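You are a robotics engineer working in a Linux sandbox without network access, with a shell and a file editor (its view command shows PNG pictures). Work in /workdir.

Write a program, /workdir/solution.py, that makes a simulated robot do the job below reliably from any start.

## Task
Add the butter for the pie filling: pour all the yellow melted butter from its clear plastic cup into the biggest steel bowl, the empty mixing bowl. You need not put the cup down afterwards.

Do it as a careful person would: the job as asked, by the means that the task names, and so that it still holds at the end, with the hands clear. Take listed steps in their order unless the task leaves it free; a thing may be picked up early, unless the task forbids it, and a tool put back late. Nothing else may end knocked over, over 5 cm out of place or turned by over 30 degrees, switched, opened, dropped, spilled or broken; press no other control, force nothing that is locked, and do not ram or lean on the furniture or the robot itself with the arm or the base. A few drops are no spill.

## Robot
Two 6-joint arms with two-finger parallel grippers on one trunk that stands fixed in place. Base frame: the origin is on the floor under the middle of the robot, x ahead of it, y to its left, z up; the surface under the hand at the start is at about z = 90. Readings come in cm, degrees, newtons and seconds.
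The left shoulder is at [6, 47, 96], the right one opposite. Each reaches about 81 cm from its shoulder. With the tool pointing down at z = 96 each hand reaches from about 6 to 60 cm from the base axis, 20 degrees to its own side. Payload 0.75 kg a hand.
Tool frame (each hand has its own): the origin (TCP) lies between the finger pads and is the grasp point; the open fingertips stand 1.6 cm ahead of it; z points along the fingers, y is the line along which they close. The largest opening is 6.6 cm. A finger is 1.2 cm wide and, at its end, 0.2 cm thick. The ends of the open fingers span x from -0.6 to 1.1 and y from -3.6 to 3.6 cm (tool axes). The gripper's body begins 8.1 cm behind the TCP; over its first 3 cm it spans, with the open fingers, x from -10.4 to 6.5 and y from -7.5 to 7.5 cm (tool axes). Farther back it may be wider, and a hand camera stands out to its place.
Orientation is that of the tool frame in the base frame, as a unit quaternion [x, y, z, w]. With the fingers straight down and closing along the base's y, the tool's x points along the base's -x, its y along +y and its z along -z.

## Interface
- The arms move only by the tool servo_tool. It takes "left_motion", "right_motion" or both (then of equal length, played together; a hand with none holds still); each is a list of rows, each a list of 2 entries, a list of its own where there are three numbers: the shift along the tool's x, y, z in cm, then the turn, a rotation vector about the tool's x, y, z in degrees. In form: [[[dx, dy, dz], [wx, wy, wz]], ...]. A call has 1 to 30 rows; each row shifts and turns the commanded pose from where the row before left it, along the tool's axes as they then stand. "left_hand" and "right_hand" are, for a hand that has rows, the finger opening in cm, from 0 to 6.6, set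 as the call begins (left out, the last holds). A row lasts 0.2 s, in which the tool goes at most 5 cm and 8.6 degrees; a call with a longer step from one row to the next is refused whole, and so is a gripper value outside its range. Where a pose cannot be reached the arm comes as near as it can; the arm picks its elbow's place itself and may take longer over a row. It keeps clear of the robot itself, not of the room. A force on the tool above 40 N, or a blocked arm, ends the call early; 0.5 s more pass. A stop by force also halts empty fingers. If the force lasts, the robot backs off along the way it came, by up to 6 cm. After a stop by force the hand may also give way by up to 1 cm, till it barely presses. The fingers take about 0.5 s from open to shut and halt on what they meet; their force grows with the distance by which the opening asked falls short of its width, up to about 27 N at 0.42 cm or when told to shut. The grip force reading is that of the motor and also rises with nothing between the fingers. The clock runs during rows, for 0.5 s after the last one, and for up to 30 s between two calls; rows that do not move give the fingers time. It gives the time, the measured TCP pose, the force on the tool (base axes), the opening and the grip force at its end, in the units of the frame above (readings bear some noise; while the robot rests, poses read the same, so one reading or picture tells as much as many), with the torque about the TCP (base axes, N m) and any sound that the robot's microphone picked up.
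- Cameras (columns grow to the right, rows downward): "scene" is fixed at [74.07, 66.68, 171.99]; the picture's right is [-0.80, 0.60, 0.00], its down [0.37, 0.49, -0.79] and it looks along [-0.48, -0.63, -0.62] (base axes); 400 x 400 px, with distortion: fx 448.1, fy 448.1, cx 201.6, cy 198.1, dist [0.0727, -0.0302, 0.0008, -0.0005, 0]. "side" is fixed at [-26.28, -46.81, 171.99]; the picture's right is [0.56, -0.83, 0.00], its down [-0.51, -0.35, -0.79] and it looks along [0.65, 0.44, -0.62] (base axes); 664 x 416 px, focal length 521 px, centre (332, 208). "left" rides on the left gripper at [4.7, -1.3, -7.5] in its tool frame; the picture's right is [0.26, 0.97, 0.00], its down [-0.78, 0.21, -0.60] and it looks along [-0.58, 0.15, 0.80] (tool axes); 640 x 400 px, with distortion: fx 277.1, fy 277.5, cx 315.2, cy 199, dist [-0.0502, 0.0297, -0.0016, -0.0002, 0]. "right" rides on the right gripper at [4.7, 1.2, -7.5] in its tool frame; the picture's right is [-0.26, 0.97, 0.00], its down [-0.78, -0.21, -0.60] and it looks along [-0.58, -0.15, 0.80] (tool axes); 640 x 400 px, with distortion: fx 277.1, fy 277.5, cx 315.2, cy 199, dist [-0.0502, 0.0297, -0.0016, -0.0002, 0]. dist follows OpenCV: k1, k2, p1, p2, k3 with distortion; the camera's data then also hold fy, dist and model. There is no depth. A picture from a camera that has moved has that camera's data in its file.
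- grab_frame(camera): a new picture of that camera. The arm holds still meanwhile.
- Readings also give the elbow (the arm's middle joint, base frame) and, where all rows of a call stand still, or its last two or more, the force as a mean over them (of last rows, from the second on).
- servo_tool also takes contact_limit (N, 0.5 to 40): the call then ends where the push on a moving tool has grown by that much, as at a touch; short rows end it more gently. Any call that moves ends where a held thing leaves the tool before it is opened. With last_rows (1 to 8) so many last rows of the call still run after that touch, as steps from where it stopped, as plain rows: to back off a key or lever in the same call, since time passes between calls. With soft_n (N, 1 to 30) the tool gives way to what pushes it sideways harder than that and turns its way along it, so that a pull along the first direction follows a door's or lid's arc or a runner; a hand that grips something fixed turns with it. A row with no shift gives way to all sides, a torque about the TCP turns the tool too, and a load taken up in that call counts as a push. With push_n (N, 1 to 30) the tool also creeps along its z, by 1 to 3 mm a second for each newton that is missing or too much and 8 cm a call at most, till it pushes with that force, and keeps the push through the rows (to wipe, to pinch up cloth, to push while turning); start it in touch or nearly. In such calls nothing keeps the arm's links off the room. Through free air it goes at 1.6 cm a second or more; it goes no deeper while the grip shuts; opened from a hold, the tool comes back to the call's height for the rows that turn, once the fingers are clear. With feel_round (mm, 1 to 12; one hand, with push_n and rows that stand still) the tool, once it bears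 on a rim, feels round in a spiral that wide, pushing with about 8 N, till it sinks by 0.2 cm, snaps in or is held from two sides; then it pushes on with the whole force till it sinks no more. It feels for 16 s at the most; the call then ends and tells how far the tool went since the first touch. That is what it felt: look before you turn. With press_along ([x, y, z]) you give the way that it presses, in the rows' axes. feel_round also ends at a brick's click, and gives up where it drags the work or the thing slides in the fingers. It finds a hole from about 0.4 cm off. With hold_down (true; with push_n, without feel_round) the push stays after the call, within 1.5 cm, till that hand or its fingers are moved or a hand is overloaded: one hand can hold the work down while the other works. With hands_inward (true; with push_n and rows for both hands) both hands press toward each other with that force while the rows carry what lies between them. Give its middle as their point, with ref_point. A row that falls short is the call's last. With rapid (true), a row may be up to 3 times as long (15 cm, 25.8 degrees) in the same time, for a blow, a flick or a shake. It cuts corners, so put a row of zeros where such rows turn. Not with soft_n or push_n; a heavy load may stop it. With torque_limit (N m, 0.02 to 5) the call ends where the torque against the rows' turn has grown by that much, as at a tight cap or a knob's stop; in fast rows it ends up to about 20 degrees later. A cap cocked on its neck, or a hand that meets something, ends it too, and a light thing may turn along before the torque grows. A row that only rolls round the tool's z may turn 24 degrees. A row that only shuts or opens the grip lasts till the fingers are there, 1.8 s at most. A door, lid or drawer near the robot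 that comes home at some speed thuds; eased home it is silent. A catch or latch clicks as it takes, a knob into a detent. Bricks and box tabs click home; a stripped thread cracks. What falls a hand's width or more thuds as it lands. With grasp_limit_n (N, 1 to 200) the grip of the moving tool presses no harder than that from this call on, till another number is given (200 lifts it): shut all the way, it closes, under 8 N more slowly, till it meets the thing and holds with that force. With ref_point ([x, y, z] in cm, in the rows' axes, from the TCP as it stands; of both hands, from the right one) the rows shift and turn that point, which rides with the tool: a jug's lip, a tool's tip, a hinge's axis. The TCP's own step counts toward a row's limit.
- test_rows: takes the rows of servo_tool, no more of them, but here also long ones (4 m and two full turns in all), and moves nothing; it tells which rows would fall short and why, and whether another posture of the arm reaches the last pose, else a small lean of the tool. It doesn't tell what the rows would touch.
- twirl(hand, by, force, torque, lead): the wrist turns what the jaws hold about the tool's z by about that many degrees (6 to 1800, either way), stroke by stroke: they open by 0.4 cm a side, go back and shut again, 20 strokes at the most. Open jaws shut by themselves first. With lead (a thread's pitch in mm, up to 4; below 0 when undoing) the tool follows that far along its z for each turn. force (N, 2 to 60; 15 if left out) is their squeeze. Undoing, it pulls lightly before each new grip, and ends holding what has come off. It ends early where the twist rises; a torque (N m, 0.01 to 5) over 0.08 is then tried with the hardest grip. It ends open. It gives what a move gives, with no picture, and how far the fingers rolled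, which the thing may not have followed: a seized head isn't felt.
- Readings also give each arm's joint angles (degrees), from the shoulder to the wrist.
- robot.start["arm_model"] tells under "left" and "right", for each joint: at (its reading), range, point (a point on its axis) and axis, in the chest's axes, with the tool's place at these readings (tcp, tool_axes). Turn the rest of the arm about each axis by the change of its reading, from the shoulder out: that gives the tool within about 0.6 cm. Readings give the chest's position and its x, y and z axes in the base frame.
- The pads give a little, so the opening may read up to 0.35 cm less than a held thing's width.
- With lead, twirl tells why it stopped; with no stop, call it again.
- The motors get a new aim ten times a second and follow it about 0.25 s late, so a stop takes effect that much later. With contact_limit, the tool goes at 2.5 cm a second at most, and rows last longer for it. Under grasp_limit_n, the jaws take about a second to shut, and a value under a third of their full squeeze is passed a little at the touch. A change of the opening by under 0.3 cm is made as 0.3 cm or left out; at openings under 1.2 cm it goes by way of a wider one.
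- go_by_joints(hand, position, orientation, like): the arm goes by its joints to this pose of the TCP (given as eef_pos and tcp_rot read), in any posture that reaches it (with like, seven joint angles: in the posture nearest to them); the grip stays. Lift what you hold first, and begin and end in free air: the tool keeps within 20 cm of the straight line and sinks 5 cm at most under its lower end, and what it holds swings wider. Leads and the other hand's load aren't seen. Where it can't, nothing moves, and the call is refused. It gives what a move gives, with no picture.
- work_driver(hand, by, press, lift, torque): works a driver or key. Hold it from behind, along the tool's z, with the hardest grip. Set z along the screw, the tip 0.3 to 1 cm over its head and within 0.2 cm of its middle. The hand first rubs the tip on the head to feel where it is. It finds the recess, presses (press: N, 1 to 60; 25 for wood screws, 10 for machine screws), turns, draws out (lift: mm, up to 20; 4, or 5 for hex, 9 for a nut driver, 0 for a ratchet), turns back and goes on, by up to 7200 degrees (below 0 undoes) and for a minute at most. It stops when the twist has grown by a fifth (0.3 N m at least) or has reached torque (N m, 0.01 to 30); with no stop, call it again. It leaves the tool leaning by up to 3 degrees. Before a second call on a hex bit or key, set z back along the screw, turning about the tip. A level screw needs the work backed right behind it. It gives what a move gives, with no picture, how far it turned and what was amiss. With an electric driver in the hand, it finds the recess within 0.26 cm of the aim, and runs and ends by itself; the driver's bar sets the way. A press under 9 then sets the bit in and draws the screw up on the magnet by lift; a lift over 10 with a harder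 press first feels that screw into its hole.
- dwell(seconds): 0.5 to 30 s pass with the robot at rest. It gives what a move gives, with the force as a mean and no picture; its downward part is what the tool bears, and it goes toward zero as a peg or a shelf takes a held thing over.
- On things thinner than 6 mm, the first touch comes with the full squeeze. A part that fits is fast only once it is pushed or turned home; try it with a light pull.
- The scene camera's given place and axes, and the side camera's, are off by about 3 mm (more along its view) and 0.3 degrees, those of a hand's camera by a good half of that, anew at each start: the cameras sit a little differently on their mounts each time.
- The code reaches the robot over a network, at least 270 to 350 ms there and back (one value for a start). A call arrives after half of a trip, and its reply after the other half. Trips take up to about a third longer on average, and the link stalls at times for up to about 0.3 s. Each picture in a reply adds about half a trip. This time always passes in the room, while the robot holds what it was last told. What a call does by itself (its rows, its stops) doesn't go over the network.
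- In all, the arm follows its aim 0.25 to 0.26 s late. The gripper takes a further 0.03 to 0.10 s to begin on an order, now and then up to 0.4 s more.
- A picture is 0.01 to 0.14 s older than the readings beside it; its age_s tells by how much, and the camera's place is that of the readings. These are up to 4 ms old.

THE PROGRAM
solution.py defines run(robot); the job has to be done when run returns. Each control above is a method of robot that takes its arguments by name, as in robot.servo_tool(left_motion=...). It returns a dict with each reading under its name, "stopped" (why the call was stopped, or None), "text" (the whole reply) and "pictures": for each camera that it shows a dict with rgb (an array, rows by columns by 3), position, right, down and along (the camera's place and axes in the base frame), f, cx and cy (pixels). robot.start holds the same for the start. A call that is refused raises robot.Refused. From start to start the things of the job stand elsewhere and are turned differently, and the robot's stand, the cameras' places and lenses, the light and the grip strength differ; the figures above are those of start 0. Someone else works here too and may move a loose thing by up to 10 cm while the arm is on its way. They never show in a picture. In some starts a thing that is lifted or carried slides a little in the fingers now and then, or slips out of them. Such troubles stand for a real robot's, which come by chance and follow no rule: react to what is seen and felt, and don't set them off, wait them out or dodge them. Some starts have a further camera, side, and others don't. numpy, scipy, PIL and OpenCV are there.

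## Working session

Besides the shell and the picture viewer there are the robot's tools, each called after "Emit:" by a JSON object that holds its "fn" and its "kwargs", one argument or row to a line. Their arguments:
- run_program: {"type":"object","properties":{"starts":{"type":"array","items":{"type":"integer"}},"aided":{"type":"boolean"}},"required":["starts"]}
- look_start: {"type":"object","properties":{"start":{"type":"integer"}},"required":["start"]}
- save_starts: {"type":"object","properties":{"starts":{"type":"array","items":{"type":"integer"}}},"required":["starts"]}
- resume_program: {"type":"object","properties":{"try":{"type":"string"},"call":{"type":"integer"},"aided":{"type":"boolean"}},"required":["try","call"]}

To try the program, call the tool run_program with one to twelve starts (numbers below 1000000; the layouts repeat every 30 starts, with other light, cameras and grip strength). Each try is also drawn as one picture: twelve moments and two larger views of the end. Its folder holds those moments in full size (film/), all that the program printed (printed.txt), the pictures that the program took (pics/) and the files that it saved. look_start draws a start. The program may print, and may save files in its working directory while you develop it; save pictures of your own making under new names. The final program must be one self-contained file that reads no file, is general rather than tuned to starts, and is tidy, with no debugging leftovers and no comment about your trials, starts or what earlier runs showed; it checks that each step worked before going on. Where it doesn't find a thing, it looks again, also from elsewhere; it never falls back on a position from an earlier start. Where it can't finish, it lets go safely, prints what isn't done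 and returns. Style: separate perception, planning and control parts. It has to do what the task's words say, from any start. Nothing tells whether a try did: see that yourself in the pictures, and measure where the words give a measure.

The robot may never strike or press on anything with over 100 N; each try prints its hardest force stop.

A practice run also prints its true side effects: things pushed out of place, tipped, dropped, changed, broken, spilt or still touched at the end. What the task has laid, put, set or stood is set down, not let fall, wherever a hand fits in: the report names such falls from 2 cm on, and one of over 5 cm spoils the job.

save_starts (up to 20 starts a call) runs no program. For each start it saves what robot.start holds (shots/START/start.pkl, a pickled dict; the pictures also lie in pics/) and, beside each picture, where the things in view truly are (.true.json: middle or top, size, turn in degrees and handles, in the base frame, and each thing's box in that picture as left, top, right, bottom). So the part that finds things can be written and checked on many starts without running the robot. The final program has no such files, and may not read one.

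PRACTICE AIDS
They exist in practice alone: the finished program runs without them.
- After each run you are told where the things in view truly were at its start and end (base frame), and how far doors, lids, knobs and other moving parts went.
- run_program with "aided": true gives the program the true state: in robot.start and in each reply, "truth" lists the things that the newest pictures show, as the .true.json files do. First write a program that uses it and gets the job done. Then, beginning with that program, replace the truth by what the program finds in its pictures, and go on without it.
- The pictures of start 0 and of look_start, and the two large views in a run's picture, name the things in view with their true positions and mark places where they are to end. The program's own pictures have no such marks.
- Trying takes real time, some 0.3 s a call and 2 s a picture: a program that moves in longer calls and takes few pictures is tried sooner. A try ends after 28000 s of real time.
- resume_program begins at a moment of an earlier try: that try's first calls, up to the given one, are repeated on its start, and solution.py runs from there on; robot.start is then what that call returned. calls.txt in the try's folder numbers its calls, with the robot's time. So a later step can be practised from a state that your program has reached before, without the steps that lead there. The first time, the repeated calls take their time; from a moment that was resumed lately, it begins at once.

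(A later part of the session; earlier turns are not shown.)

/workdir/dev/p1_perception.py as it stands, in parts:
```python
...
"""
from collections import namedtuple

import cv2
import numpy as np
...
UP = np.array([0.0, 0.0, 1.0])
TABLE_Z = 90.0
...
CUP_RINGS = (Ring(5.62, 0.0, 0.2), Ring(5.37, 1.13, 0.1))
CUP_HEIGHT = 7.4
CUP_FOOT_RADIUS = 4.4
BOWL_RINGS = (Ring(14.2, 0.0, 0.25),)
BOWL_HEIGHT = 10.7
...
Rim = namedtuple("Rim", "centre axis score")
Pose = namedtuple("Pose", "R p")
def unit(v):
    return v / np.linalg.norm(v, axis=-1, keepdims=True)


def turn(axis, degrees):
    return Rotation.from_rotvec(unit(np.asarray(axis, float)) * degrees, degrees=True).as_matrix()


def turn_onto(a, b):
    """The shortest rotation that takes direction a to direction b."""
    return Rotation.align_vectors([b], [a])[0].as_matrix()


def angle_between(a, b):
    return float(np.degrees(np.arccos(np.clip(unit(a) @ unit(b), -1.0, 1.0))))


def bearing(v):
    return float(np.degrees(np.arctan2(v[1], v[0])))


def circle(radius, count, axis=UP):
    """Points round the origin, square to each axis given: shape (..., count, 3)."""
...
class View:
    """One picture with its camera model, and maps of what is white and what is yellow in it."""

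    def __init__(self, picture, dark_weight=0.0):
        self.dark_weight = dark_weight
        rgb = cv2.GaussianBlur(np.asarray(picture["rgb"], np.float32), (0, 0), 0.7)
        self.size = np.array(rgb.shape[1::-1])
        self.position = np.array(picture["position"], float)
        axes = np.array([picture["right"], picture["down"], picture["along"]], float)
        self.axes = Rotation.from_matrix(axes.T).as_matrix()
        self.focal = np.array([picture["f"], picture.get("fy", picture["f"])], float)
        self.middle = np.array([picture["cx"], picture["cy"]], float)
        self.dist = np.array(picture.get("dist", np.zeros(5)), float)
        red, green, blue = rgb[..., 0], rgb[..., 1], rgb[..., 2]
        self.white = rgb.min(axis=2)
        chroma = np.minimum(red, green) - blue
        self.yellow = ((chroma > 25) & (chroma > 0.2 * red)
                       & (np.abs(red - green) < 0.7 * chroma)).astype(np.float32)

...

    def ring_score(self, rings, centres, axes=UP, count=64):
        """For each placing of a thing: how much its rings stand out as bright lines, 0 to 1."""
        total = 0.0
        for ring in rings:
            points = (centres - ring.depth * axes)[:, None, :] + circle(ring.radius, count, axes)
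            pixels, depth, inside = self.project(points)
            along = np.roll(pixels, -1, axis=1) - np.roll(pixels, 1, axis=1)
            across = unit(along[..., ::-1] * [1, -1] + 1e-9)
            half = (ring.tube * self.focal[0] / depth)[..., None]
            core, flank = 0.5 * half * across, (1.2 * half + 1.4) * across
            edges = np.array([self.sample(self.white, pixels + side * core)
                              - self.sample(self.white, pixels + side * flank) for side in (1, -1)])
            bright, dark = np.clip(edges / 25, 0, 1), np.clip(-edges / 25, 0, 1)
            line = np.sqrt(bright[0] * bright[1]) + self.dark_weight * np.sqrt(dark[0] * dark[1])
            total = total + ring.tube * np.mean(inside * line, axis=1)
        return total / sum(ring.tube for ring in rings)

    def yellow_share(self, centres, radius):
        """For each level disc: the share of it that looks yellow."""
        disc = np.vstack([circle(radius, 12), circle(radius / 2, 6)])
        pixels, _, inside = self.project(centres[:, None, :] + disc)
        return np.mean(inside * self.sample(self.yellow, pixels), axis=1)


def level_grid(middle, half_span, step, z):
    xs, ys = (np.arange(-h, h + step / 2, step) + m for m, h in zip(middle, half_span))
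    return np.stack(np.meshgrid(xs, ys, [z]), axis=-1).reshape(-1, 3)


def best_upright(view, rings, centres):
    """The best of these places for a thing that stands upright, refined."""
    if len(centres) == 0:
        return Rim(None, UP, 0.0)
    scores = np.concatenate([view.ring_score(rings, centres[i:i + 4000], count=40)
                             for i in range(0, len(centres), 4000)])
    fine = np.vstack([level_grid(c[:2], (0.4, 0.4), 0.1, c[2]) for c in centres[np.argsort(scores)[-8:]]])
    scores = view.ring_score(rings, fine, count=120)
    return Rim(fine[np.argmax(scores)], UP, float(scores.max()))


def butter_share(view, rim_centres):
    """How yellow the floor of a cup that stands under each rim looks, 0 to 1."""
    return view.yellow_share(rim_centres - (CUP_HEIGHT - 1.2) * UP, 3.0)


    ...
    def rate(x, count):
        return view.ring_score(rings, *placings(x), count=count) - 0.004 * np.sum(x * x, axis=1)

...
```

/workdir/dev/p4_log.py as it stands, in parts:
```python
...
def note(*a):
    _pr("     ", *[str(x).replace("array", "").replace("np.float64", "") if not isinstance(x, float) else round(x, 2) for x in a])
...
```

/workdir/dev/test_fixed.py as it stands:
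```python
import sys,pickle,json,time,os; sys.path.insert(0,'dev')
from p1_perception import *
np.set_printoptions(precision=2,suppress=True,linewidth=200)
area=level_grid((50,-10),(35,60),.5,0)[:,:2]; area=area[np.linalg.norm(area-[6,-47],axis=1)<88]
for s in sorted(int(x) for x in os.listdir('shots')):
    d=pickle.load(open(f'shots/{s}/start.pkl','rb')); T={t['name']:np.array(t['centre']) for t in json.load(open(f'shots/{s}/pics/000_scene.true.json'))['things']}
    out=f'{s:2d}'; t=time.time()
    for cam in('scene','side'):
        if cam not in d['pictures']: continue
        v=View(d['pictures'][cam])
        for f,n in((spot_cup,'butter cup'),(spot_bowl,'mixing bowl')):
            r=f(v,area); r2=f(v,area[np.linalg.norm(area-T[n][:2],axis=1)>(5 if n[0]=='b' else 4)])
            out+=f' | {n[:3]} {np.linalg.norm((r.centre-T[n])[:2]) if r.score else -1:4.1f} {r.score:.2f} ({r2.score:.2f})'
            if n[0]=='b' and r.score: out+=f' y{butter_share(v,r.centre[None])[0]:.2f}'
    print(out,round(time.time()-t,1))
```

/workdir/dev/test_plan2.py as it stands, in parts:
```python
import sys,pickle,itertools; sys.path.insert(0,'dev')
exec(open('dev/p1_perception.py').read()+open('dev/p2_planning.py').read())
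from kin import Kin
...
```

```bash
cd /workdir && mkdir -p dev/old && cp dev/p[1-4]_*.py dev/old/ && python - <<'EOF'
import re
s=open('dev/p1_perception.py').read()
s=s.replace('''    def __init__(self, picture, dark_weight=0.0):
        self.dark_weight = dark_weight
''','''    def __init__(self, picture):
''')
s=s.replace('''    def ring_score(self, rings, centres, axes=UP, count=64):
        """For each placing of a thing: how much its rings stand out as bright lines, 0 to 1."""''','''    def ring_score(self, rings, centres, axes=UP, count=64, dark_weight=0.0):
        """For each placing of a thing: how much its rings stand out as lines, 0 to 1."""''')
s=s.replace("self.dark_weight * np.sqrt","dark_weight * np.sqrt")
s=s[:s.index("def butter_share(")]+'''def butter_in_cup(view, rim_centres):
    """How yellow the floor of a cup that stands under each rim looks, 0 to 1."""
    return view.yellow_share(rim_centres - (CUP_HEIGHT - 1.2) * UP, 3.0)


def butter_in_bowl(view, rim_centre):
    """How yellow the bowl's floor looks, 0 to 1."""
    return float(view.yellow_share(rim_centre[None] - (BOWL_HEIGHT - 1.5) * UP, 3.0)[0])


def spot_cup(view, area):
    """The upright cup with butter in it, among the places (x, y) of the area."""
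    centres = np.c_[area, np.full(len(area), TABLE_Z + CUP_HEIGHT)]
    buttery = in_batches(lambda some: butter_in_cup(view, some), centres)
    return best_upright(view, CUP_RINGS[:1], centres[buttery > 0.15])


def spot_bowl(view, area):
    """The mixing bowl, told from all other bowls by its width."""
    return best_upright(view, BOWL_RINGS, np.c_[area, np.full(len(area), TABLE_Z + BOWL_HEIGHT)])


def locate(spot, views, area):
    """The middle of a thing's rim where the views agree on it, or None."""
    rims = sorted((spot(view, area) for view in views), key=lambda rim: -rim.score)
    note("spot", spot.__name__, [(r.centre, round(r.score, 2)) for r in rims])
    rims = [rim for rim in rims if rim.score > 0.35]
    if not rims:
        return None
    rims = [rim for rim in rims if np.linalg.norm(rim.centre - rims[0].centre) < 3]
    return np.average([rim.centre for rim in rims], axis=0, weights=[rim.score for rim in rims])


def fit_cup(view, guess, shifts, tips):
    """The cup's rim from one near picture, sought along these shifts and tips of a guess."""
    rng = np.random.default_rng(0)

    def placings(x):
        return guess.centre + x[:, :3] @ shifts, unit(guess.axis + x[:, 3:] @ tips)

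    def score(x, count):
        return view.ring_score(CUP_RINGS, *placings(x), count=count, dark_weight=0.8)

    def merit(x, count):
        return score(x, count) - 0.004 * np.sum(x * x, axis=1)

    x = rng.normal(0, 0.5, (6000, 5))
    x = x[np.argsort(merit(x, 48))[-48:]]
    for spread, keep in ((0.2, 48), (0.15, 32), (0.1, 24), (0.1, 12), (0.06, 6), (0.04, 3), (0.025, 2), (0.015, 1)):
        steps = rng.normal(0, spread, (len(x), max(40, 600 // len(x)), 5))
        steps[:, 0] = 0
        tries = x[:, None, :] + steps
        merits = merit(tries.reshape(-1, 5), 96).reshape(len(x), -1)
        x = tries[np.arange(len(x)), merits.argmax(axis=1)][np.argsort(merits.max(axis=1))[-keep:]]
    centres, axes = placings(x)
    return Rim(centres[0], axes[0], float(score(x, 120)[0]))


def fit_standing_cup(view, guess, shift, tip):
    """The rim within about this shift and tip of the guess, whichever way."""
    return fit_cup(view, guess, shift * np.eye(3), circle(np.tan(np.radians(tip)), 4, guess.axis)[:2])


def fit_pinched_cup(view, guess, closing):
    """The rim of a cup that can slide and swing between the pads, but hardly along their closing line."""
    along = unit(np.cross(closing, guess.axis))
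    return fit_cup(view, guess, np.array([1.5 * along, 1.5 * guess.axis, 0.4 * closing]),
                   np.array([0.35 * along, 0.1 * closing]))
'''
s=s.replace('''def best_upright(''','''def in_batches(rate, centres):
    return np.concatenate([rate(centres[i:i + 4000]) for i in range(0, len(centres), 4000)])


def best_upright(''')
s=s.replace('''    scores = np.concatenate([view.ring_score(rings, centres[i:i + 4000], count=40)
                             for i in range(0, len(centres), 4000)])
''','''    scores = in_batches(lambda some: view.ring_score(rings, some, count=40), centres)
''')
s=s.replace("from collections import namedtuple\n","from collections import namedtuple\nfrom contextlib import suppress\n")
s=s.replace('''def turn_onto(''','''def spin_between(a, b):
    """The rotation vector, in degrees and base axes, that takes the axes a to the axes b."""
    return Rotation.from_matrix(b @ a.T).as_rotvec(degrees=True)


def spun(R, spin):
    return Rotation.from_rotvec(spin, degrees=True).as_matrix() @ R


def turn_onto(''')
open('dev/p1_perception.py','w').write(s)
EOF
cat > dev/p2_planning.py <<'EOF'


# --------------------------------------------------------------------------- planning

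ROW_TIME = 0.2
SLANT = 35.0        # the fingers' lean from plumb, along the wall that they pinch
WALL_FLARE = 8.0    # the wall's own outward lean, which the pads must match
PINCH = np.array([0.9, -4.94, -2.2])    # the grasp point from the rim's middle: ahead, left, up
POUR_YAW = -18.0    # the hand's heading from the arm's, which keeps the wrist off its limits
LIP_ANGLE = 130.0   # where on the rim the butter leaves, to the left of the hand's heading
BRIM_TILT = 30.0    # the butter stays in the cup up to this tilt
FLOW_TILT = 45.0    # and starts to run at about this one
EMPTY_TILT = 128.0
CLEARANCE = 5.5     # over the bowl's rim; about half of it is lost to the arm's sag
GRIPPER_BODY = np.array([[x, y, z] for x in (-10.4, 6.5) for y in (-7.5, 7.5) for z in (-8.1, -11.1)])


def eased(seconds):
    """Shares of a move, one for each row, that start and end gently."""
    count = max(3, int(np.ceil(seconds / ROW_TIME)))
    return (1 - np.cos(np.pi * np.arange(1, count + 1) / count)) / 2


def line(start, goal, speed, turn_rate):
    """Poses, one for each row, straight from start to goal at these mean rates."""
    shift, spin = goal.p - start.p, spin_between(start.R, goal.R)
    seconds = max(np.linalg.norm(shift) / speed, np.linalg.norm(spin) / turn_rate)
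    return [Pose(spun(start.R, k * spin), start.p + k * shift) for k in eased(seconds)]


class Reach:
    """How far the right arm gets, from the robot's own description of it."""

    def __init__(self, start):
        model = start["arm_model"]["right"]
        shoulder, elbow, wrist = (np.array(model["point"][i], float) for i in (1, 3, 5))
        self.shoulder = np.array(start["chest position"]) + shoulder @ np.array(start["chest axes"])
        self.arm = float(np.linalg.norm(elbow - shoulder) + np.linalg.norm(wrist - elbow))
        self.hand = float(np.linalg.norm(np.array(model["tcp"]) - wrist))

    def heading(self, point):
        return bearing(point - self.shoulder)

    def limit(self, pose, stretch):
        """The pose, drawn back level toward the shoulder till it needs only this share of the arm."""
        wrist = pose.p - self.hand * pose.R[:, 2] - self.shoulder
        room = np.sqrt(max((stretch * self.arm) ** 2 - wrist[2] ** 2, 0.0))
        excess = max(np.linalg.norm(wrist[:2]) - room, 0.0)
        return Pose(pose.R, pose.p - excess * unit(wrist * [1, 1, 0]))

    def area(self):
        """The places (x, y) on the table that are worth searching."""
        places = level_grid((50, -10), (35, 65), 0.5, 0)[:, :2]
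        return places[np.linalg.norm(places - self.shoulder[:2], axis=1) < self.arm + self.hand + 6]


def hand_axes(heading, slant, flare=0.0):
    """Fingers down, slanted toward the heading, with the hand leaning to its right by flare."""
    return turn(UP, heading) @ turn([1, 0, 0], flare) @ turn([0, 1, 0], -slant) @ np.diag([-1.0, 1.0, -1.0])


def vantage_poses(reach):
    """Poses from which the hand camera sees the table, part by part."""
    return [Pose(hand_axes(heading, -5.0), reach.shoulder + turn(UP, heading) @ [out, 0.0, 22.0])
            for heading, out in ((0, 22), (35, 22), (60, 36), (75, 22), (-30, 22))]


def pinch_pose(reach, centre, back=0.0):
    """The hand astride the right wall of the cup whose rim has this middle, or drawn back from there."""
    heading = reach.heading(centre) - 8
    R = hand_axes(heading, SLANT, WALL_FLARE)
    return Pose(R, centre + turn(UP, heading) @ PINCH - back * R[:, 2])


def look_pose(reach, centre):
    """The hand where its camera sees the cup's whole rim past the open fingers."""
    R = pinch_pose(reach, centre).R
    return Pose(R, centre - 12.5 * R[:, 2])


def planned_hold():
    """The cup's rim in the tool frame, where the pinch is meant to have it."""
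    R = hand_axes(0, SLANT, WALL_FLARE)
    return Rim(R.T @ -PINCH, R.T @ UP, 0.0)


def is_firm(hold):
    """Whether the cup still sits deep and straight enough between the pads."""
    return hold.centre @ hold.axis > 1.0 and angle_between(hold.axis, planned_hold().axis) < 22


def in_base(pose, hold):
    return Rim(pose.p + pose.R @ hold.centre, pose.R @ hold.axis, hold.score)


def in_tool(pose, rim):
    return Rim(pose.R.T @ (rim.centre - pose.p), pose.R.T @ rim.axis, rim.score)


def clear_of_bowl(cup, bowl):
    """The level shift that lets the cup go up or down past the bowl's rim."""
    apart = (cup - bowl) * [1, 1, 0]
    return unit(apart) * max(BOWL_RINGS[0].radius + CUP_RINGS[0].radius + 3.5 - np.linalg.norm(apart), 0.0)


class Pour:
    """The hand's pose for each tilt of the held cup, with the cup's lip over the bowl."""

    def __init__(self, reach, hold, bowl):
        self.reach, self.hold, self.bowl = reach, hold, bowl
        ahead = unit(UP - hold.axis[2] * hold.axis)
        cup_axes = np.column_stack([ahead, np.cross(hold.axis, ahead), hold.axis])
        heading = reach.heading(bowl) + POUR_YAW
        self.upright = turn(UP, heading) @ cup_axes.T
        self.way = turn(UP, heading + LIP_ANGLE)[:, 0]
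        self.lip = hold.centre + CUP_RINGS[0].radius * self.upright.T @ self.way
        self.aim = bowl - 1.5 * self.way
        self.outline = np.vstack([
            hold.centre + circle(CUP_RINGS[0].radius + CUP_RINGS[0].tube, 24, hold.axis),
            hold.centre - CUP_HEIGHT * hold.axis + circle(CUP_FOOT_RADIUS, 24, hold.axis),
            GRIPPER_BODY,
            circle(5.0, 12) - reach.hand * UP])
        # Near full stretch the joints' friction reads as a large force, so stretch no more than needed.
        for self.stretch in np.arange(0.90, 0.985, 0.01):
            if self.miss(self.pose(FLOW_TILT)) < 6.0:
                break

    def pose(self, tilt):
        R = turn(np.cross(UP, self.way), tilt) @ self.upright
        p = self.aim - R @ self.lip
        p[2] = self.bowl[2] + CLEARANCE - np.min(self.outline @ R[2])
        return self.reach.limit(Pose(R, p), self.stretch)

    def tilt_at(self, pose):
        axis = pose.R @ self.hold.axis
        return float(np.degrees(np.arctan2(axis @ self.way, axis[2])))

    def miss(self, pose):
        """How far from the bowl's middle the butter falls from this pose."""
        return float(np.linalg.norm((pose.p + pose.R @ self.lip - self.aim)[:2]))

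    def gap(self, pose):
        """How far the lowest part of the cup and the hand is above the bowl's rim."""
        return float(pose.p[2] + np.min(self.outline @ pose.R[2]) - self.bowl[2])

    def path(self, start, end_tilt, rate):
        """Poses, one for each row, that merge from any start into the pour and follow it to a tilt."""
        tilt = self.tilt_at(start)
        on_track = self.pose(tilt)
        shift, spin = start.p - on_track.p, spin_between(on_track.R, start.R)
        seconds = abs(end_tilt - tilt) / rate + max(np.linalg.norm(shift) / 9.0, np.linalg.norm(spin) / 20.0)
        poses = []
        for k in eased(seconds):
            pose = self.pose(tilt + k * (end_tilt - tilt))
            poses.append(Pose(spun(pose.R, (1 - k) * spin), pose.p + (1 - k) * shift))
        return poses
EOF
cat > dev/p3_control.py <<'EOF'


# --------------------------------------------------------------------------- control

MAX_ROWS = 30
WIDE_OPEN = 6.6
ASTRIDE = 4.0       # an opening that leaves room on both sides of the wall
GRIP_LIMIT = 40.0   # with a limit the jaws shut slowly, which keeps the butter from splashing
ATTEMPTS = 7


class Setback(Exception):
    """A step did not work out; the job can be begun again."""


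class Halted(Setback):
    """The arm was stopped in the middle of a move."""


class Unfinished(Exception):
    """The job cannot be carried on."""


class Arm:
    """The right arm. Its joints are soft, so the pose it is told and the pose it reads differ."""

    def __init__(self, robot):
        self.robot = robot
        self.shut = False
        self._read(robot.start)
        self.told = self.pose

    def _read(self, reply):
        self.pose = Pose(Rotation.from_quat(reply["right_tcp_rot"]).as_matrix(),
                         np.array(reply["right_eef_pos"], float))
        self.opening = float(reply["right_grip_width"])

    @property
    def holding(self):
        return self.shut and self.opening > 0.08

    def follow(self, poses, **options):
        """Tell the tool through these poses, one for each row."""
        for first in range(0, len(poses), MAX_ROWS):
            rows, last, held = [], self.told, self.holding
            for pose in poses[first:first + MAX_ROWS]:
                rows.append([(last.R.T @ (pose.p - last.p)).tolist(),
                             (last.R.T @ spin_between(last.R, pose.R)).tolist()])
                last = pose
            try:
                reply = self.robot.servo_tool(right_motion=rows, **options)
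            except self.robot.Refused as refusal:
                raise Setback(f"a move was refused: {refusal}") from None
            self._read(reply)
            self.told = self.pose if reply["stopped"] else last
            if held and not self.holding:
                raise Setback("the cup slipped out of the fingers")
            if reply["stopped"]:
                raise Halted(reply["stopped"])

    def move(self, goal, speed=12.0, **options):
        self.follow(line(self.told, goal, speed, 24.0), **options)

    def arrive(self, goal, speed=4.0, **options):
        """Move so that the tool reads the goal, allowing for how it now trails what it is told."""
        self.move(Pose(goal.R @ self.pose.R.T @ self.told.R, goal.p + self.told.p - self.pose.p), speed, **options)

    def shift(self, by, speed):
        self.move(Pose(self.told.R, self.told.p + by), speed)

    def wait(self, seconds, **options):
        self.follow([self.told] * round(seconds / ROW_TIME), **options)

    def open(self, opening):
        self.shut = False
        self.wait(0.8, right_hand=opening)

    def pinch(self):
        self.open(2.0)
        self.wait(1.6, right_hand=0.0, grasp_limit_n=GRIP_LIMIT)
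        self.shut = True


class Cameras:
    def __init__(self, robot):
        self.robot = robot
        self.fixed_names = [name for name in ("scene", "side") if name in robot.start["pictures"]]

    def _view(self, name):
        return View(self.robot.grab_frame(camera=name)["pictures"][name])

    def hand(self):
        return self._view("right")

    def fixed(self):
        return [self._view(name) for name in self.fixed_names]


class Job:
    def __init__(self, robot):
        self.arm, self.cameras, self.reach = Arm(robot), Cameras(robot), Reach(robot.start)
        self.area = self.reach.area()
        self.cup = self.bowl = None     # the middles of their rims, as they stand on the table
        self.pinched_at = None          # the tool's pose where it took the cup
        self.hold = None                # the held cup's rim in the tool frame
        self.pour = None                # the plan, for as long as the hand is at the bowl
        self.emptied = False
        self.regrasps = 0

    def do(self):
        for _ in range(ATTEMPTS):
            try:
                self.find_things()
                self.straddle_wall()
                self.pick_up()
                self.pour_out()
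            except Setback as setback:
                print(f"Beginning again: {setback}.")
            finally:
                self.let_go()
            if self.emptied and self.is_done():
                return
        raise Unfinished(f"the butter is not all in the bowl after {ATTEMPTS} attempts")

    def find_things(self):
        """Find the cup and the bowl with the fixed cameras, and else with the hand's from several places."""
        self.cup = self.bowl = None
        views, vantages = self.cameras.fixed(), vantage_poses(self.reach)
        while True:
            if self.cup is None:
                self.cup = locate(spot_cup, views, self.area)
            if self.bowl is None:
                self.bowl = locate(spot_bowl, views, self.area)
            if self.cup is not None and self.bowl is not None:
                return
            if not vantages:
                raise Unfinished("the mixing bowl was not found" if self.bowl is None
                                 else "no upright cup of butter was found")
            self.arm.move(vantages.pop(0), right_hand=WIDE_OPEN)
            views = self.cameras.fixed() + [self.cameras.hand()]

    def track_bowl(self):
        """Look whether the bowl has been moved."""
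        near = self.area[np.linalg.norm(self.area - self.bowl[:2], axis=1) < 15]
        bowl = locate(spot_bowl, self.cameras.fixed(), near)
        if bowl is not None and np.linalg.norm(bowl - self.bowl) > 1.5:
            self.bowl = bowl

    def look_into_cup(self):
        """From just above the cup: its rim as the hand camera sees it, and whether it has butter in it."""
        self.arm.move(look_pose(self.reach, self.cup), right_hand=WIDE_OPEN)
        view = self.cameras.hand()
        rim = fit_standing_cup(view, Rim(self.cup, UP, 0.0), 3.0, 7.0)
        note("look", rim, butter_in_cup(view, rim.centre[None])[0])
        return rim, butter_in_cup(view, rim.centre[None])[0] > 0.08

    def approach(self, rim, back, speed, **options):
        """Toward the pinch on a rim as seen. The rim is truly level, so its lean is the hand's own error."""
        level = turn_onto(rim.axis, UP)
        centre = self.arm.pose.p + level @ (rim.centre - self.arm.pose.p)
        for distance in back:
            goal = pinch_pose(self.reach, centre, distance)
            self.arm.arrive(Pose(level.T @ goal.R, goal.p), speed, **options)
        self.cup = np.r_[centre[:2], self.cup[2]]
        return Rim(self.arm.pose.p + level.T @ (centre - self.arm.pose.p), rim.axis, 0.0)

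    def straddle_wall(self):
        rim, has_butter = self.look_into_cup()
        if rim.score < 0.42 or not has_butter:
            raise Setback("the cup is no longer where it was seen")
        expected = self.approach(rim, [5.5], 6.0)
        rim = fit_standing_cup(self.cameras.hand(), expected, 1.5, 2.5)
        note("near", rim, rim.centre - expected.centre)
        if rim.score < 0.3:
            raise Setback("the cup is no longer in front of the fingers")
        self.approach(rim, [1.2, 0.0], 4.0, right_hand=ASTRIDE)

    def check_hold(self):
        """See how the cup sits in the fingers; one that has slid far is worth taking afresh."""
        pose = self.arm.pose
        rim = fit_pinched_cup(self.cameras.hand(), in_base(pose, planned_hold()), pose.R[:, 1])
        note("hold", in_tool(pose, rim), "depth", float(in_tool(pose, rim).centre @ in_tool(pose, rim).axis), "swing", angle_between(in_tool(pose, rim).axis, planned_hold().axis), "tilt", angle_between(rim.axis, UP))
        if rim.score > 0.17:
            self.hold = in_tool(pose, rim)
        if not is_firm(self.hold) and self.regrasps < 2:
            self.regrasps += 1
            raise Setback("the cup has slid in the fingers")

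    def pick_up(self):
        self.track_bowl()
        self.arm.pinch()
        self.pinched_at, self.hold = self.arm.pose, planned_hold()
        if not self.arm.holding:
            raise Setback("the fingers missed the cup's wall")
        self.arm.shift(4.5 * UP + clear_of_bowl(self.cup, self.bowl), 3.0)
        self.check_hold()

    def plan_pour(self):
        self.track_bowl()
        pour = Pour(self.reach, self.hold, self.bowl)
        note("plan", pour.stretch, pour.miss(pour.pose(FLOW_TILT)))
        if pour.miss(pour.pose(FLOW_TILT)) > BOWL_RINGS[0].radius - 4.0:
            raise Setback("the bowl is too far away to pour into")
        return pour

    def tilt_to(self, tilt, rate):
        """Follow the pour to a tilt. After a stop, go on with the arm less stretched."""
        for _ in range(4):
            try:
                self.arm.follow(self.pour.path(self.arm.told, tilt, rate))
                note("tilt", self.pour.tilt_at(self.arm.pose), "miss", self.pour.miss(self.arm.pose), "gap", self.pour.gap(self.arm.pose))
                return
            except Halted:
                self.pour.stretch -= 0.015
        raise Setback("the arm keeps being stopped at the bowl")

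    def pour_out(self):
        pour = self.plan_pour()
        self.arm.shift((pour.pose(0).p[2] + 1.0 - self.arm.told.p[2]) * UP, 6.0)
        self.pour = pour
        for tilt in (0.0, BRIM_TILT):
            self.tilt_to(tilt, 12.0)
            self.check_hold()
            self.pour = self.plan_pour()
        self.tilt_to(BRIM_TILT + 8, 8.0)
        if self.pour.miss(self.arm.pose) > BOWL_RINGS[0].radius - 2.5:
            raise Setback("the cup's lip is not over the bowl")
        self.tilt_to(85.0, 8.5)
        self.tilt_to(EMPTY_TILT, 14.0)
        self.arm.wait(5.0)
        self.emptied = True

    def cup_is_down(self):
        return self.pour is None and self.arm.pose.p[2] < self.pinched_at.p[2] + 1.0

    def stand_cup_back(self):
        """Right the cup, carry it to where it stood, and lower it onto the table."""
        arm, rise = self.arm, 0.0
        if self.pour is not None:
            self.tilt_to(0.0, 24.0)
            self.pour, rise = None, 1.5
        self.track_bowl()
        aside = clear_of_bowl(self.cup, self.bowl)
        place = Pose(self.pinched_at.R, self.pinched_at.p + aside)
        self.cup, self.pinched_at = self.cup + aside, place
        arm.move(Pose(place.R, np.r_[place.p[:2], arm.told.p[2] + rise]), 10.0)
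        arm.arrive(Pose(place.R, place.p + 2.5 * UP), 6.0)
        arm.arrive(place, 3.0)

    def let_go(self):
        """End with empty, open fingers above the table, and never open them on a cup in the air."""
        for _ in range(3):
            if self.arm.holding and not self.cup_is_down():
                with suppress(Setback):
                    self.stand_cup_back()
        if self.arm.holding and not self.cup_is_down():
            raise Unfinished("the cup could not be set down and stays in the hand")
        with suppress(Setback):
            self.arm.open(ASTRIDE)
            self.arm.shift(8.0 * UP, 6.0)
            if self.pour is not None:
                self.arm.move(Pose(self.pour.upright, self.arm.told.p))
        self.pour = None

    def is_done(self):
        """Whether the cup is seen empty and the butter is seen in the bowl."""
        self.emptied = False
        rim, has_butter = self.look_into_cup()
        if has_butter:
            print("Some butter is still in the cup.")
            return False
        self.track_bowl()
        seen = [butter_in_bowl(view, self.bowl) for view in self.cameras.fixed()]
        note("bowl", seen)
        if max(seen) < 0.15:
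            raise Unfinished("the cup is empty, but no butter is seen in the bowl")
        if rim.score < 0.42:
            raise Unfinished("butter is in the bowl, but the cup is not standing in its place")
        return True


def run(robot):
    try:
        Job(robot).do()
        print("Done: the butter is in the mixing bowl, and the empty cup is back on the table.")
    except (Setback, Unfinished) as trouble:
        print(f"Not done: {trouble}.")
EOF
cat > dev/build.sh <<'EOF'
cd /workdir
if [ "$1" = final ]; then cat dev/p1_perception.py dev/p2_planning.py dev/p3_control.py | grep -v '^\s*note(' > solution.py
else cat dev/p1_perception.py dev/p2_planning.py dev/p3_control.py dev/p4_log.py > solution.py; fi
python -m py_compile solution.py && echo built
EOF
sh dev/build.sh
sed -i 's/butter_share/butter_in_cup/' dev/test_fixed.py; python dev/test_fixed.py
```

```text
built
 0 | but  1.4 0.92 (0.11) y0.98 | mix  0.8 0.78 (0.15) | but  0.2 0.83 (0.08) y0.82 | mix  0.2 0.77 (0.21) 1.0
 1 | but  0.4 0.93 (0.12) y1.00 | mix  0.2 0.78 (0.19) | but  1.3 0.99 (0.16) y0.86 | mix  0.6 0.70 (0.23) 1.0
 2 | but  0.2 0.97 (0.13) y0.76 | mix  0.4 0.69 (0.15) | but  0.2 0.98 (0.19) y0.99 | mix  0.4 0.76 (0.21) 1.0
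 3 | but  0.6 0.86 (0.15) y0.71 | mix  0.7 0.85 (0.16) | but  0.6 0.98 (0.12) y0.83 | mix  0.2 0.93 (0.16) 1.0
 4 | but  1.1 0.93 (0.21) y0.96 | mix  0.8 0.64 (0.29) | but  0.5 0.99 (0.19) y0.86 | mix  0.3 0.85 (0.15) 1.0
 5 | but  0.3 1.00 (0.08) y1.00 | mix  0.5 0.91 (0.17) | but  0.4 0.97 (0.08) y0.82 | mix  0.5 0.84 (0.14) 1.0
 6 | but  1.8 0.91 (0.11) y1.00 | mix  0.9 0.78 (0.18) | but  0.4 1.00 (0.18) y0.87 | mix  0.3 1.00 (0.14) 1.0
 7 | but  0.7 0.82 (0.15) y0.96 | mix  0.7 0.98 (0.15) | but  0.4 0.80 (0.13) y0.11 | mix  0.8 0.63 (0.18) 1.0
 8 | but  0.8 0.91 (0.06) y1.00 | mix  0.5 0.97 (0.17) | but  0.6 0.92 (0.07) y0.84 | mix  0.2 0.86 (0.18) 1.0
 9 | but  0.8 0.90 (0.13) y1.00 | mix  0.3 1.00 (0.16) | but  0.4 0.90 (0.10) y1.00 | mix  0.2 0.93 (0.20) 1.0
10 | but  0.6 0.86 (0.10) y1.00 | mix  0.0 0.75 (0.15) | but  0.1 0.99 (0.08) y0.86 | mix  0.1 0.96 (0.15) 1.0
11 | but  0.8 0.73 (0.12) y0.95 | mix  0.8 0.74 (0.23) | but  0.3 0.95 (0.08) y0.82 | mix  0.3 0.76 (0.28) 1.0
12 | but  0.9 0.78 (0.15) y1.00 | mix  0.9 0.95 (0.16) | but  0.4 1.00 (0.06) y0.89 | mix  0.8 0.83 (0.20) 1.0
13 | but  0.1 0.88 (0.14) y0.97 | mix  0.4 0.92 (0.16) | but  0.3 0.99 (0.18) y0.98 | mix  0.1 0.87 (0.15) 1.0
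14 | but  0.7 1.00 (0.08) y0.99 | mix  0.6 0.85 (0.15) | but  0.9 0.92 (0.20) y0.86 | mix  0.4 0.76 (0.18) 1.0
15 | but  0.6 0.99 (0.15) y1.00 | mix  0.7 0.86 (0.16) | but  0.6 0.99 (0.14) y0.96 | mix  0.6 0.83 (0.15) 0.9
16 | but  0.4 0.89 (0.12) y1.00 | mix  0.5 0.98 (0.16) | but  0.1 0.98 (0.18) y0.80 | mix  0.4 0.66 (0.22) 1.0
17 | but  0.9 0.97 (0.08) y0.89 | mix  0.9 0.78 (0.25) | but  0.7 0.99 (0.18) y0.84 | mix  0.4 0.80 (0.20) 0.9
18 | but  1.1 0.86 (0.10) y0.72 | mix  1.5 0.71 (0.15) | but  0.3 0.93 (0.10) y0.60 | mix  0.7 0.74 (0.24) 1.0
19 | but  1.7 0.89 (0.11) y1.00 | mix  1.2 0.99 (0.16) | but  0.3 1.00 (0.11) y1.00 | mix  0.2 0.90 (0.21) 1.0
```

Emit:
{"fn": "run_program", "kwargs": {
  "starts": [7,8,9,10,11,12],
  "aided": true
}}

```text
start 7: the program ran to its end; ended at 82 s after 43 calls; force stops 0; side effects: none; picture: runs/006_start7/film.png
truly, at the start (base frame, cm): butter cup middle [36.6, -25.6, 93.8], turned 32.0 degrees; mixing bowl middle [43.1, 6.5, 95.5], turned 101.0 degrees
truly, at the end (base frame, cm): butter cup middle [37.6, -26.5, 93.8], turned 18.0 degrees; mixing bowl middle [43.1, 6.5, 95.5], turned 101.0 degrees
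Done: the butter is in the mixing bowl, and the empty cup is back on the table.

start 8: the program ran to its end; ended at 86 s after 43 calls; force stops 0; side effects: none; picture: runs/006_start8/film.png
truly, at the start (base frame, cm): butter cup middle [48.4, -37.5, 93.8], turned 43.0 degrees; mixing bowl middle [41.8, 8.8, 95.5], turned -97.0 degrees
truly, at the end (base frame, cm): butter cup middle [50.5, -38.0, 93.8], turned 26.0 degrees; mixing bowl middle [41.8, 8.8, 95.5], turned -97.0 degrees; sugar cup middle [74.0, -60.2, 93.8], turned -90.0 degrees; non-slip mat middle [78.6, -21.5, 90.1], turned -89.0 degrees
Done: the butter is in the mixing bowl, and the empty cup is back on the table.

start 9: the program ran to its end; ended at 84 s after 43 calls; force stops 0; side effects: none; picture: runs/006_start9/film.png
truly, at the start (base frame, cm): butter cup middle [37.6, -31.9, 93.8], turned -106.0 degrees; mixing bowl middle [40.2, 7.0, 95.5], turned 95.0 degrees
truly, at the end (base frame, cm): butter cup middle [39.1, -31.4, 93.8], turned -118.0 degrees; mixing bowl middle [40.2, 7.0, 95.5], turned 95.0 degrees
Done: the butter is in the mixing bowl, and the empty cup is back on the table.

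start 10: the program ran to its end; ended at 81 s after 43 calls; force stops 0; side effects: none; picture: runs/006_start10/film.png
truly, at the start (base frame, cm): butter cup middle [50.1, -26.9, 93.8], turned 134.0 degrees; mixing bowl middle [43.1, 8.2, 95.5], turned -12.0 degrees
truly, at the end (base frame, cm): butter cup middle [51.9, -26.2, 93.8], turned 114.0 degrees; mixing bowl middle [43.1, 8.2, 95.5], turned -12.0 degrees; non-slip mat middle [83.6, -21.5, 90.1], turned -89.0 degrees
Done: the butter is in the mixing bowl, and the empty cup is back on the table.

start 11: the program ran to its end; ended at 81 s after 43 calls; force stops 0; side effects: none; picture: runs/006_start11/film.png
truly, at the start (base frame, cm): butter cup middle [46.5, -31.6, 93.8], turned 47.0 degrees; mixing bowl middle [47.3, 2.6, 95.5], turned 87.0 degrees
truly, at the end (base frame, cm): butter cup middle [49.7, -32.0, 93.8], turned 10.0 degrees; mixing bowl middle [47.3, 2.6, 95.5], turned 87.0 degrees
Done: the butter is in the mixing bowl, and the empty cup is back on the table.

start 12: the program ran to its end; ended at 82 s after 43 calls; force stops 0; side effects: none; picture: runs/006_start12/film.png
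truly, at the start (base frame, cm): butter cup middle [44.0, -27.3, 93.8], turned 31.0 degrees; mixing bowl middle [44.0, 0.5, 95.5], turned 174.0 degrees
truly, at the end (base frame, cm): butter cup middle [45.7, -27.2, 93.8], turned 13.0 degrees; mixing bowl middle [44.0, 0.5, 95.5], turned 174.0 degrees
Done: the butter is in the mixing bowl, and the empty cup is back on the table.
```

```bash
cd /workdir && cut -c1-235 runs/006_start11/trace.txt; for s in 7 8 9 10 12; do echo == $s; grep -E "hold|look|near|plan|tilt|bowl \[" runs/006_start$s/trace.txt | grep -v spot | sed -E 's/Rim\(centre=//; s/score=(0\.[0-9]{2})[0-9]*/s\1/' | cut -c1-150; done
```

```text
1 scene butt [46.5, -31.6, 93.8] y47.0 t0 mixi [47.3, 2.6, 95.5] y87.0 t0
2 side 
      spot spot_cup [(([ 46.7, -31.4,  97.4]), 0.95), (([ 45.7, -31.8,  97.4]), 0.75)]
      spot spot_bowl [(([ 47.4,   2.9, 100.7]), 0.77), (([ 46.5,   2.6, 100.7]), 0.73)]
3 servo 8 t 4.0 [39.68, -34.81, 107.45] w 6.6 0.2 F [5.2, 0.4, 5.4]  
4 right 
      look Rim(centre=([ 46.95, -31.3 ,  97.93]), axis=([-0.05,  0.01,  1.  ]), score=0.9187235236167908) 0.6492513
5 servo 9 t 7.6 [45.37, -36.84, 100.51] w 6.6 0.1 F [1.3, 0.7, 6.6]  
6 right 
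      near Rim(centre=([ 46.8 , -31.39,  97.66]), axis=([-0.04,  0.  ,  1.  ]), score=0.5287150144577026) [ 0.17 -0.14  0.01]
7 servo 7 t 10.8 [47.72, -36.54, 95.86] w 4.01 0.2 F [-11.3, -2.8, 0.6]  
8 servo 3 t 12.2 [48.69, -36.1, 95.38] w 4.01 0.1 F [-11.6, -4.6, 0.9]  
9 scene 
10 side 
      spot spot_bowl [(([ 47.4,   2.9, 100.7]), 0.77), (([ 46.4,   2.6, 100.7]), 0.75)]
11 servo 4 t 15.1 [49.01, -35.98, 95.56] w 2.01 0.1 F [-1.8, 0.3, 3.7]  
12 servo 8 t 17.8 [49.02, -36.13, 95.52] w 0.78 32.4 F [-4.5, -3.3, 2.6]  
13 servo 8 t 20.2 [48.79, -36.02, 98.18] w 0.78 33.6 F [3.3, -0.2, -10.6]  
14 right butt [46.7, -32.0, 96.9] y43.0 t5 mixi [47.3, 2.6, 95.5] y87.0 t0
      hold Rim(centre=([ 0.06,  4.74, -1.95]), axis=([-0.55,  0.15, -0.82]), score=0.23629231750965118) depth 2.27 swing 1.31 tilt 2.33
15 scene 
16 side 
      spot spot_bowl [(([ 47.4,   2.9, 100.7]), 0.77), (([ 46.5,   2.6, 100.7]), 0.74)]
      plan 0.9 3.15
17 servo 11 t 25.3 [49.45, -35.84, 110.69] w 0.44 32.4 F [2.5, -0.6, -8.6]  
18 servo 16 t 29.4 [48.06, -11.01, 111.01] w 0.41 33.5 F [-13.1, -14.2, -10.4]  
      tilt 0.21 miss 11.36 gap 5.09
19 right butt [46.9, -7.1, 109.4] y34.0 t10 mixi [47.3, 2.6, 95.5] y87.0 t0
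      hold Rim(centre=([-0.63,  5.12, -1.32]), axis=([-0.36,  0.09, -0.93]), score=0.26484566926956177) depth 1.94 swing 14.19 tilt 12.72
20 scene 
21 side 
      spot spot_bowl [(([ 47.4,   2.9, 100.7]), 0.72), (([ 46.3,   2.5, 100.7]), 0.71)]
      plan 0.91 5.78
22 servo 12 t 34.7 [48.97, -11.25, 114.2] w 0.41 32.3 F [-11.0, -15.4, -9.8]  
      tilt 30.02 miss 9.49 gap 5.1
23 right butt [48.8, -8.1, 110.9] y37.0 t29 mixi [47.3, 2.6, 95.5] y87.0 t0
      hold Rim(centre=([-0.65,  5.07, -1.25]), axis=([-0.35,  0.09, -0.93]), score=0.30041056871414185) depth 1.87 swing 14.67 tilt 30.4
24 scene butt [48.9, -8.1, 110.9] y37.0 t29 mixi [47.3, 2.6, 95.5] y87.0 t0
25 side 
      spot spot_bowl [(([ 47.4,   2.9, 100.7]), 0.75), (([ 46.5,   2.6, 100.7]), 0.72)]
      plan 0.91 5.92
26 servo 5 t 38.6 [49.8, -10.05, 114.88] w 0.41 32.8 F [-0.7, -2.7, 3.5]  
      tilt 38.05 miss 7.77 gap 5.4
27 servo 28 t 45.0 [49.74, -2.12, 116.56] w 0.37 32.6 F [-2.1, -6.6, -0.6]  
      tilt 84.92 miss 0.13 gap 4.69
28 servo 16 t 49.1 [43.54, -0.18, 124.16] w 0.37 33.1 F [-6.5, -12.7, 1.0]  
      tilt 127.88 miss 0.29 gap 5.17
29 servo 25 t 54.9 [43.56, -0.16, 124.14] w 0.37 32.8 F [-5.0, -8.5, 1.6]  
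30 servo 27 t 61.2 [44.35, -13.71, 109.97] w 0.34 32.7 F [14.9, 16.3, 8.1]  
      tilt -0.01 miss 14.41 gap 3.44
31 scene butt [43.0, -9.9, 108.1] y30.0 t3 mixi [47.3, 2.6, 95.5] y87.0 t0
32 side 
      spot spot_bowl [(([ 46.6,   2.7, 100.7]), 0.79), (([ 47.4,   2.9, 100.7]), 0.74)]
33 servo 12 t 65.5 [49.47, -35.98, 112.15] w 0.34 32.5 F [15.8, 4.6, 6.1]  
34 servo 12 t 68.8 [48.54, -36.26, 99.55] w 0.34 33.1 F [-0.5, 1.2, 6.3]  
35 servo 7 t 71.1 [49.31, -36.35, 96.23] w 0.37 33.3 F [-0.6, -2.2, 13.9]  
36 servo 4 t 73.7 [49.31, -36.33, 96.26] w 3.98 0.0 F [-1.4, 1.2, -0.5]  
37 servo 7 t 76.0 [48.98, -36.29, 101.53] w 3.94 0.1 F [3.5, 0.3, -8.9]  
38 servo 5 t 77.8 [40.46, -34.39, 107.18] w 6.56 0.1 F [13.2, 2.3, 3.1]  
39 right butt [49.7, -32.0, 93.8] y10.0 t0 mixi [47.3, 2.6, 95.5] y87.0 t0
      look Rim(centre=([ 50.09, -31.74,  98.19]), axis=([-0.05,  0.01,  1.  ]), score=0.9245135188102722) 0.024305556
40 scene 
41 side 
      spot spot_bowl [(([ 46.7,   2.7, 100.7]), 0.8), (([ 47.4,   2.9, 100.7]), 0.77)]
42 scene 
43 side 
      bowl [1.0, 1.0]
== 7
      look ([ 37.03, -25.44,  97.91]), axis=([-0.05,  0.03,  1.  ]), s0.92) 0.7413194
      near ([ 36.6 , -25.28,  97.44]), axis=([-0.06,  0.04,  1.  ]), s0.53) [-0.1  -0.01 -0.1 ]
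      hold ([ 0.02,  4.72, -2.92]), axis=([-0.54,  0.06, -0.84]), s0.24) depth 2.74 swing 4.85 tilt 2.1
      plan 0.9 5.39
      tilt 0.16 miss 13.19 gap 4.94
      hold ([-0.04,  4.71, -2.58]), axis=([-0.55,  0.1 , -0.83]), s0.29) depth 2.62 swing 2.75 tilt 2.85
      plan 0.9 4.58
      tilt 29.8 miss 7.74 gap 5.25
      hold ([-0.12,  4.67, -2.37]), axis=([-0.55,  0.1 , -0.83]), s0.26) depth 2.48 swing 2.86 tilt 29.73
      plan 0.9 4.43
      tilt 37.75 miss 5.95 gap 5.23
      tilt 84.83 miss 0.2 gap 5.28
      tilt 127.79 miss 0.15 gap 5.21
      tilt -0.78 miss 11.7 gap 2.72
      look ([ 38.07, -26.35,  97.99]), axis=([-0.05,  0.02,  1.  ]), s0.92) 0.0
      bowl [1.0, 0.7951388955116272]
== 8
      look ([ 48.79, -37.84,  97.2 ]), axis=([-0.02, -0.  ,  1.  ]), s0.88) 0.6666667
      near ([ 48.65, -37.54,  97.08]), axis=([0., 0., 1.]), s0.55) [-0.    0.32 -0.03]
      hold ([-0.94,  4.4 , -0.94]), axis=([-0.34,  0.13, -0.93]), s0.28) depth 1.77 swing 14.96 tilt 13.28
      plan 0.93 5.87
      tilt -0.05 miss 15.11 gap 4.94
      hold ([-1.  ,  4.4 , -0.85]), axis=([-0.33,  0.15, -0.93]), s0.24) depth 1.79 swing 15.59 tilt 1.92
      plan 0.93 5.62
      tilt 29.78 miss 9.22 gap 5.01
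      hold ([-0.15,  4.95, -2.18]), axis=([-0.4 ,  0.09, -0.91]), s0.21) depth 2.51 swing 11.77 tilt 24.49
      plan 0.94 5.74
      tilt 37.52 miss 7.44 gap 4.67
      tilt 84.83 miss 0.25 gap 4.98
      tilt 127.88 miss 0.23 gap 4.92
      tilt -0.33 miss 13.44 gap 3.33
      look ([ 50.82, -38.3 ,  97.26]), axis=([-0.01,  0.01,  1.  ]), s0.91) 0.0
      bowl [1.0, 1.0]
== 9
      look ([ 37.59, -31.58,  97.09]), axis=([0.02, 0.  , 1.  ]), s0.84) 0.6270616
      near ([ 37.91, -31.62,  97.33]), axis=([ 0.04, -0.01,  1.  ]), s0.51) [ 0.14 -0.06  0.11]
      hold ([-0.79,  5.11, -1.24]), axis=([-0.47,  0.12, -0.87]), s0.28) depth 2.05 swing 6.81 tilt 4.24
      plan 0.9 3.25
      tilt 0.02 miss 11.98 gap 4.84
      hold ([-0.82,  5.11, -1.33]), axis=([-0.47,  0.1 , -0.88]), s0.30) depth 2.08 swing 7.0 tilt 0.54
      plan 0.9 3.46
      tilt 29.74 miss 6.8 gap 5.12
      hold ([-0.99,  5.04, -1.13]), axis=([-0.46,  0.11, -0.88]), s0.30) depth 1.98 swing 7.64 tilt 30.43
      plan 0.9 3.4
      tilt 38.07 miss 5.03 gap 5.28
      tilt 84.65 miss 0.23 gap 4.89
      tilt 127.94 miss 0.32 gap 5.23
      tilt -0.59 miss 11.58 gap 3.29
      look ([ 39.09, -31.12,  97.04]), axis=([0.02, 0.  , 1.  ]), s0.92) 0.0
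      bowl [1.0, 1.0]
== 10
      look ([ 50.78, -26.92,  97.49]), axis=([-0.03,  0.06,  1.  ]), s0.86) 0.6111111
      near ([ 50.34, -26.51,  97.08]), axis=([-0.02,  0.06,  1.  ]), s0.60) [-0.19 -0.07 -0.11]
      hold ([-1.  ,  4.94, -1.6 ]), axis=([-0.5 ,  0.06, -0.87]), s0.37) depth 2.19 swing 6.75 tilt 3.7
      plan 0.91 5.31
      tilt 0.04 miss 13.77 gap 4.99
      hold ([-1.2 ,  4.97, -1.36]), axis=([-0.48,  0.06, -0.87]), s0.35) depth 2.06 swing 7.55 tilt 0.65
      plan 0.91 5.32
      tilt 29.72 miss 8.75 gap 5.22
      hold ([-1.18,  4.91, -1.33]), axis=([-0.49,  0.06, -0.87]), s0.40) depth 2.02 swing 7.34 tilt 29.36
      plan 0.9 5.95
      tilt 38.04 miss 7.5 gap 5.56
      tilt 84.88 miss 0.17 gap 5.27
      tilt 128.23 miss 0.24 gap 5.25
      tilt -0.57 miss 13.96 gap 3.34
      look ([ 52.42, -26.01,  97.57]), axis=([-0.03,  0.08,  1.  ]), s0.93) 0.0
      bowl [1.0, 1.0]
== 12
      look ([ 44.59, -27.67,  97.58]), axis=([-0.05,  0.07,  1.  ]), s0.92) 0.6632487
      near ([ 43.77, -27.11,  97.14]), axis=([-0.04,  0.07,  1.  ]), s0.46) [-0.43  0.03  0.05]
      hold ([-0.69,  4.85, -1.89]), axis=([-0.46,  0.07, -0.88]), s0.30) depth 2.33 swing 8.35 tilt 6.36
      plan 0.9 1.24
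      tilt 0.21 miss 9.81 gap 5.1
      hold ([-0.79,  4.81, -1.77]), axis=([-0.45,  0.06, -0.89]), s0.31) depth 2.22 swing 9.04 tilt 0.32
      plan 0.9 1.38
      tilt 29.85 miss 4.82 gap 5.3
      hold ([-0.71,  4.86, -1.8 ]), axis=([-0.46,  0.07, -0.88]), s0.31) depth 2.24 swing 8.3 tilt 29.64
      plan 0.9 1.18
      tilt 37.97 miss 2.84 gap 5.28
      tilt 84.89 miss 0.21 gap 5.07
      tilt 127.99 miss 0.31 gap 5.14
      tilt -0.32 miss 9.16 gap 3.3
      look ([ 46.2 , -27.44,  97.71]), axis=([-0.05,  0.07,  1.  ]), s0.93) 0.0
      bowl [1.0, 1.0]
```

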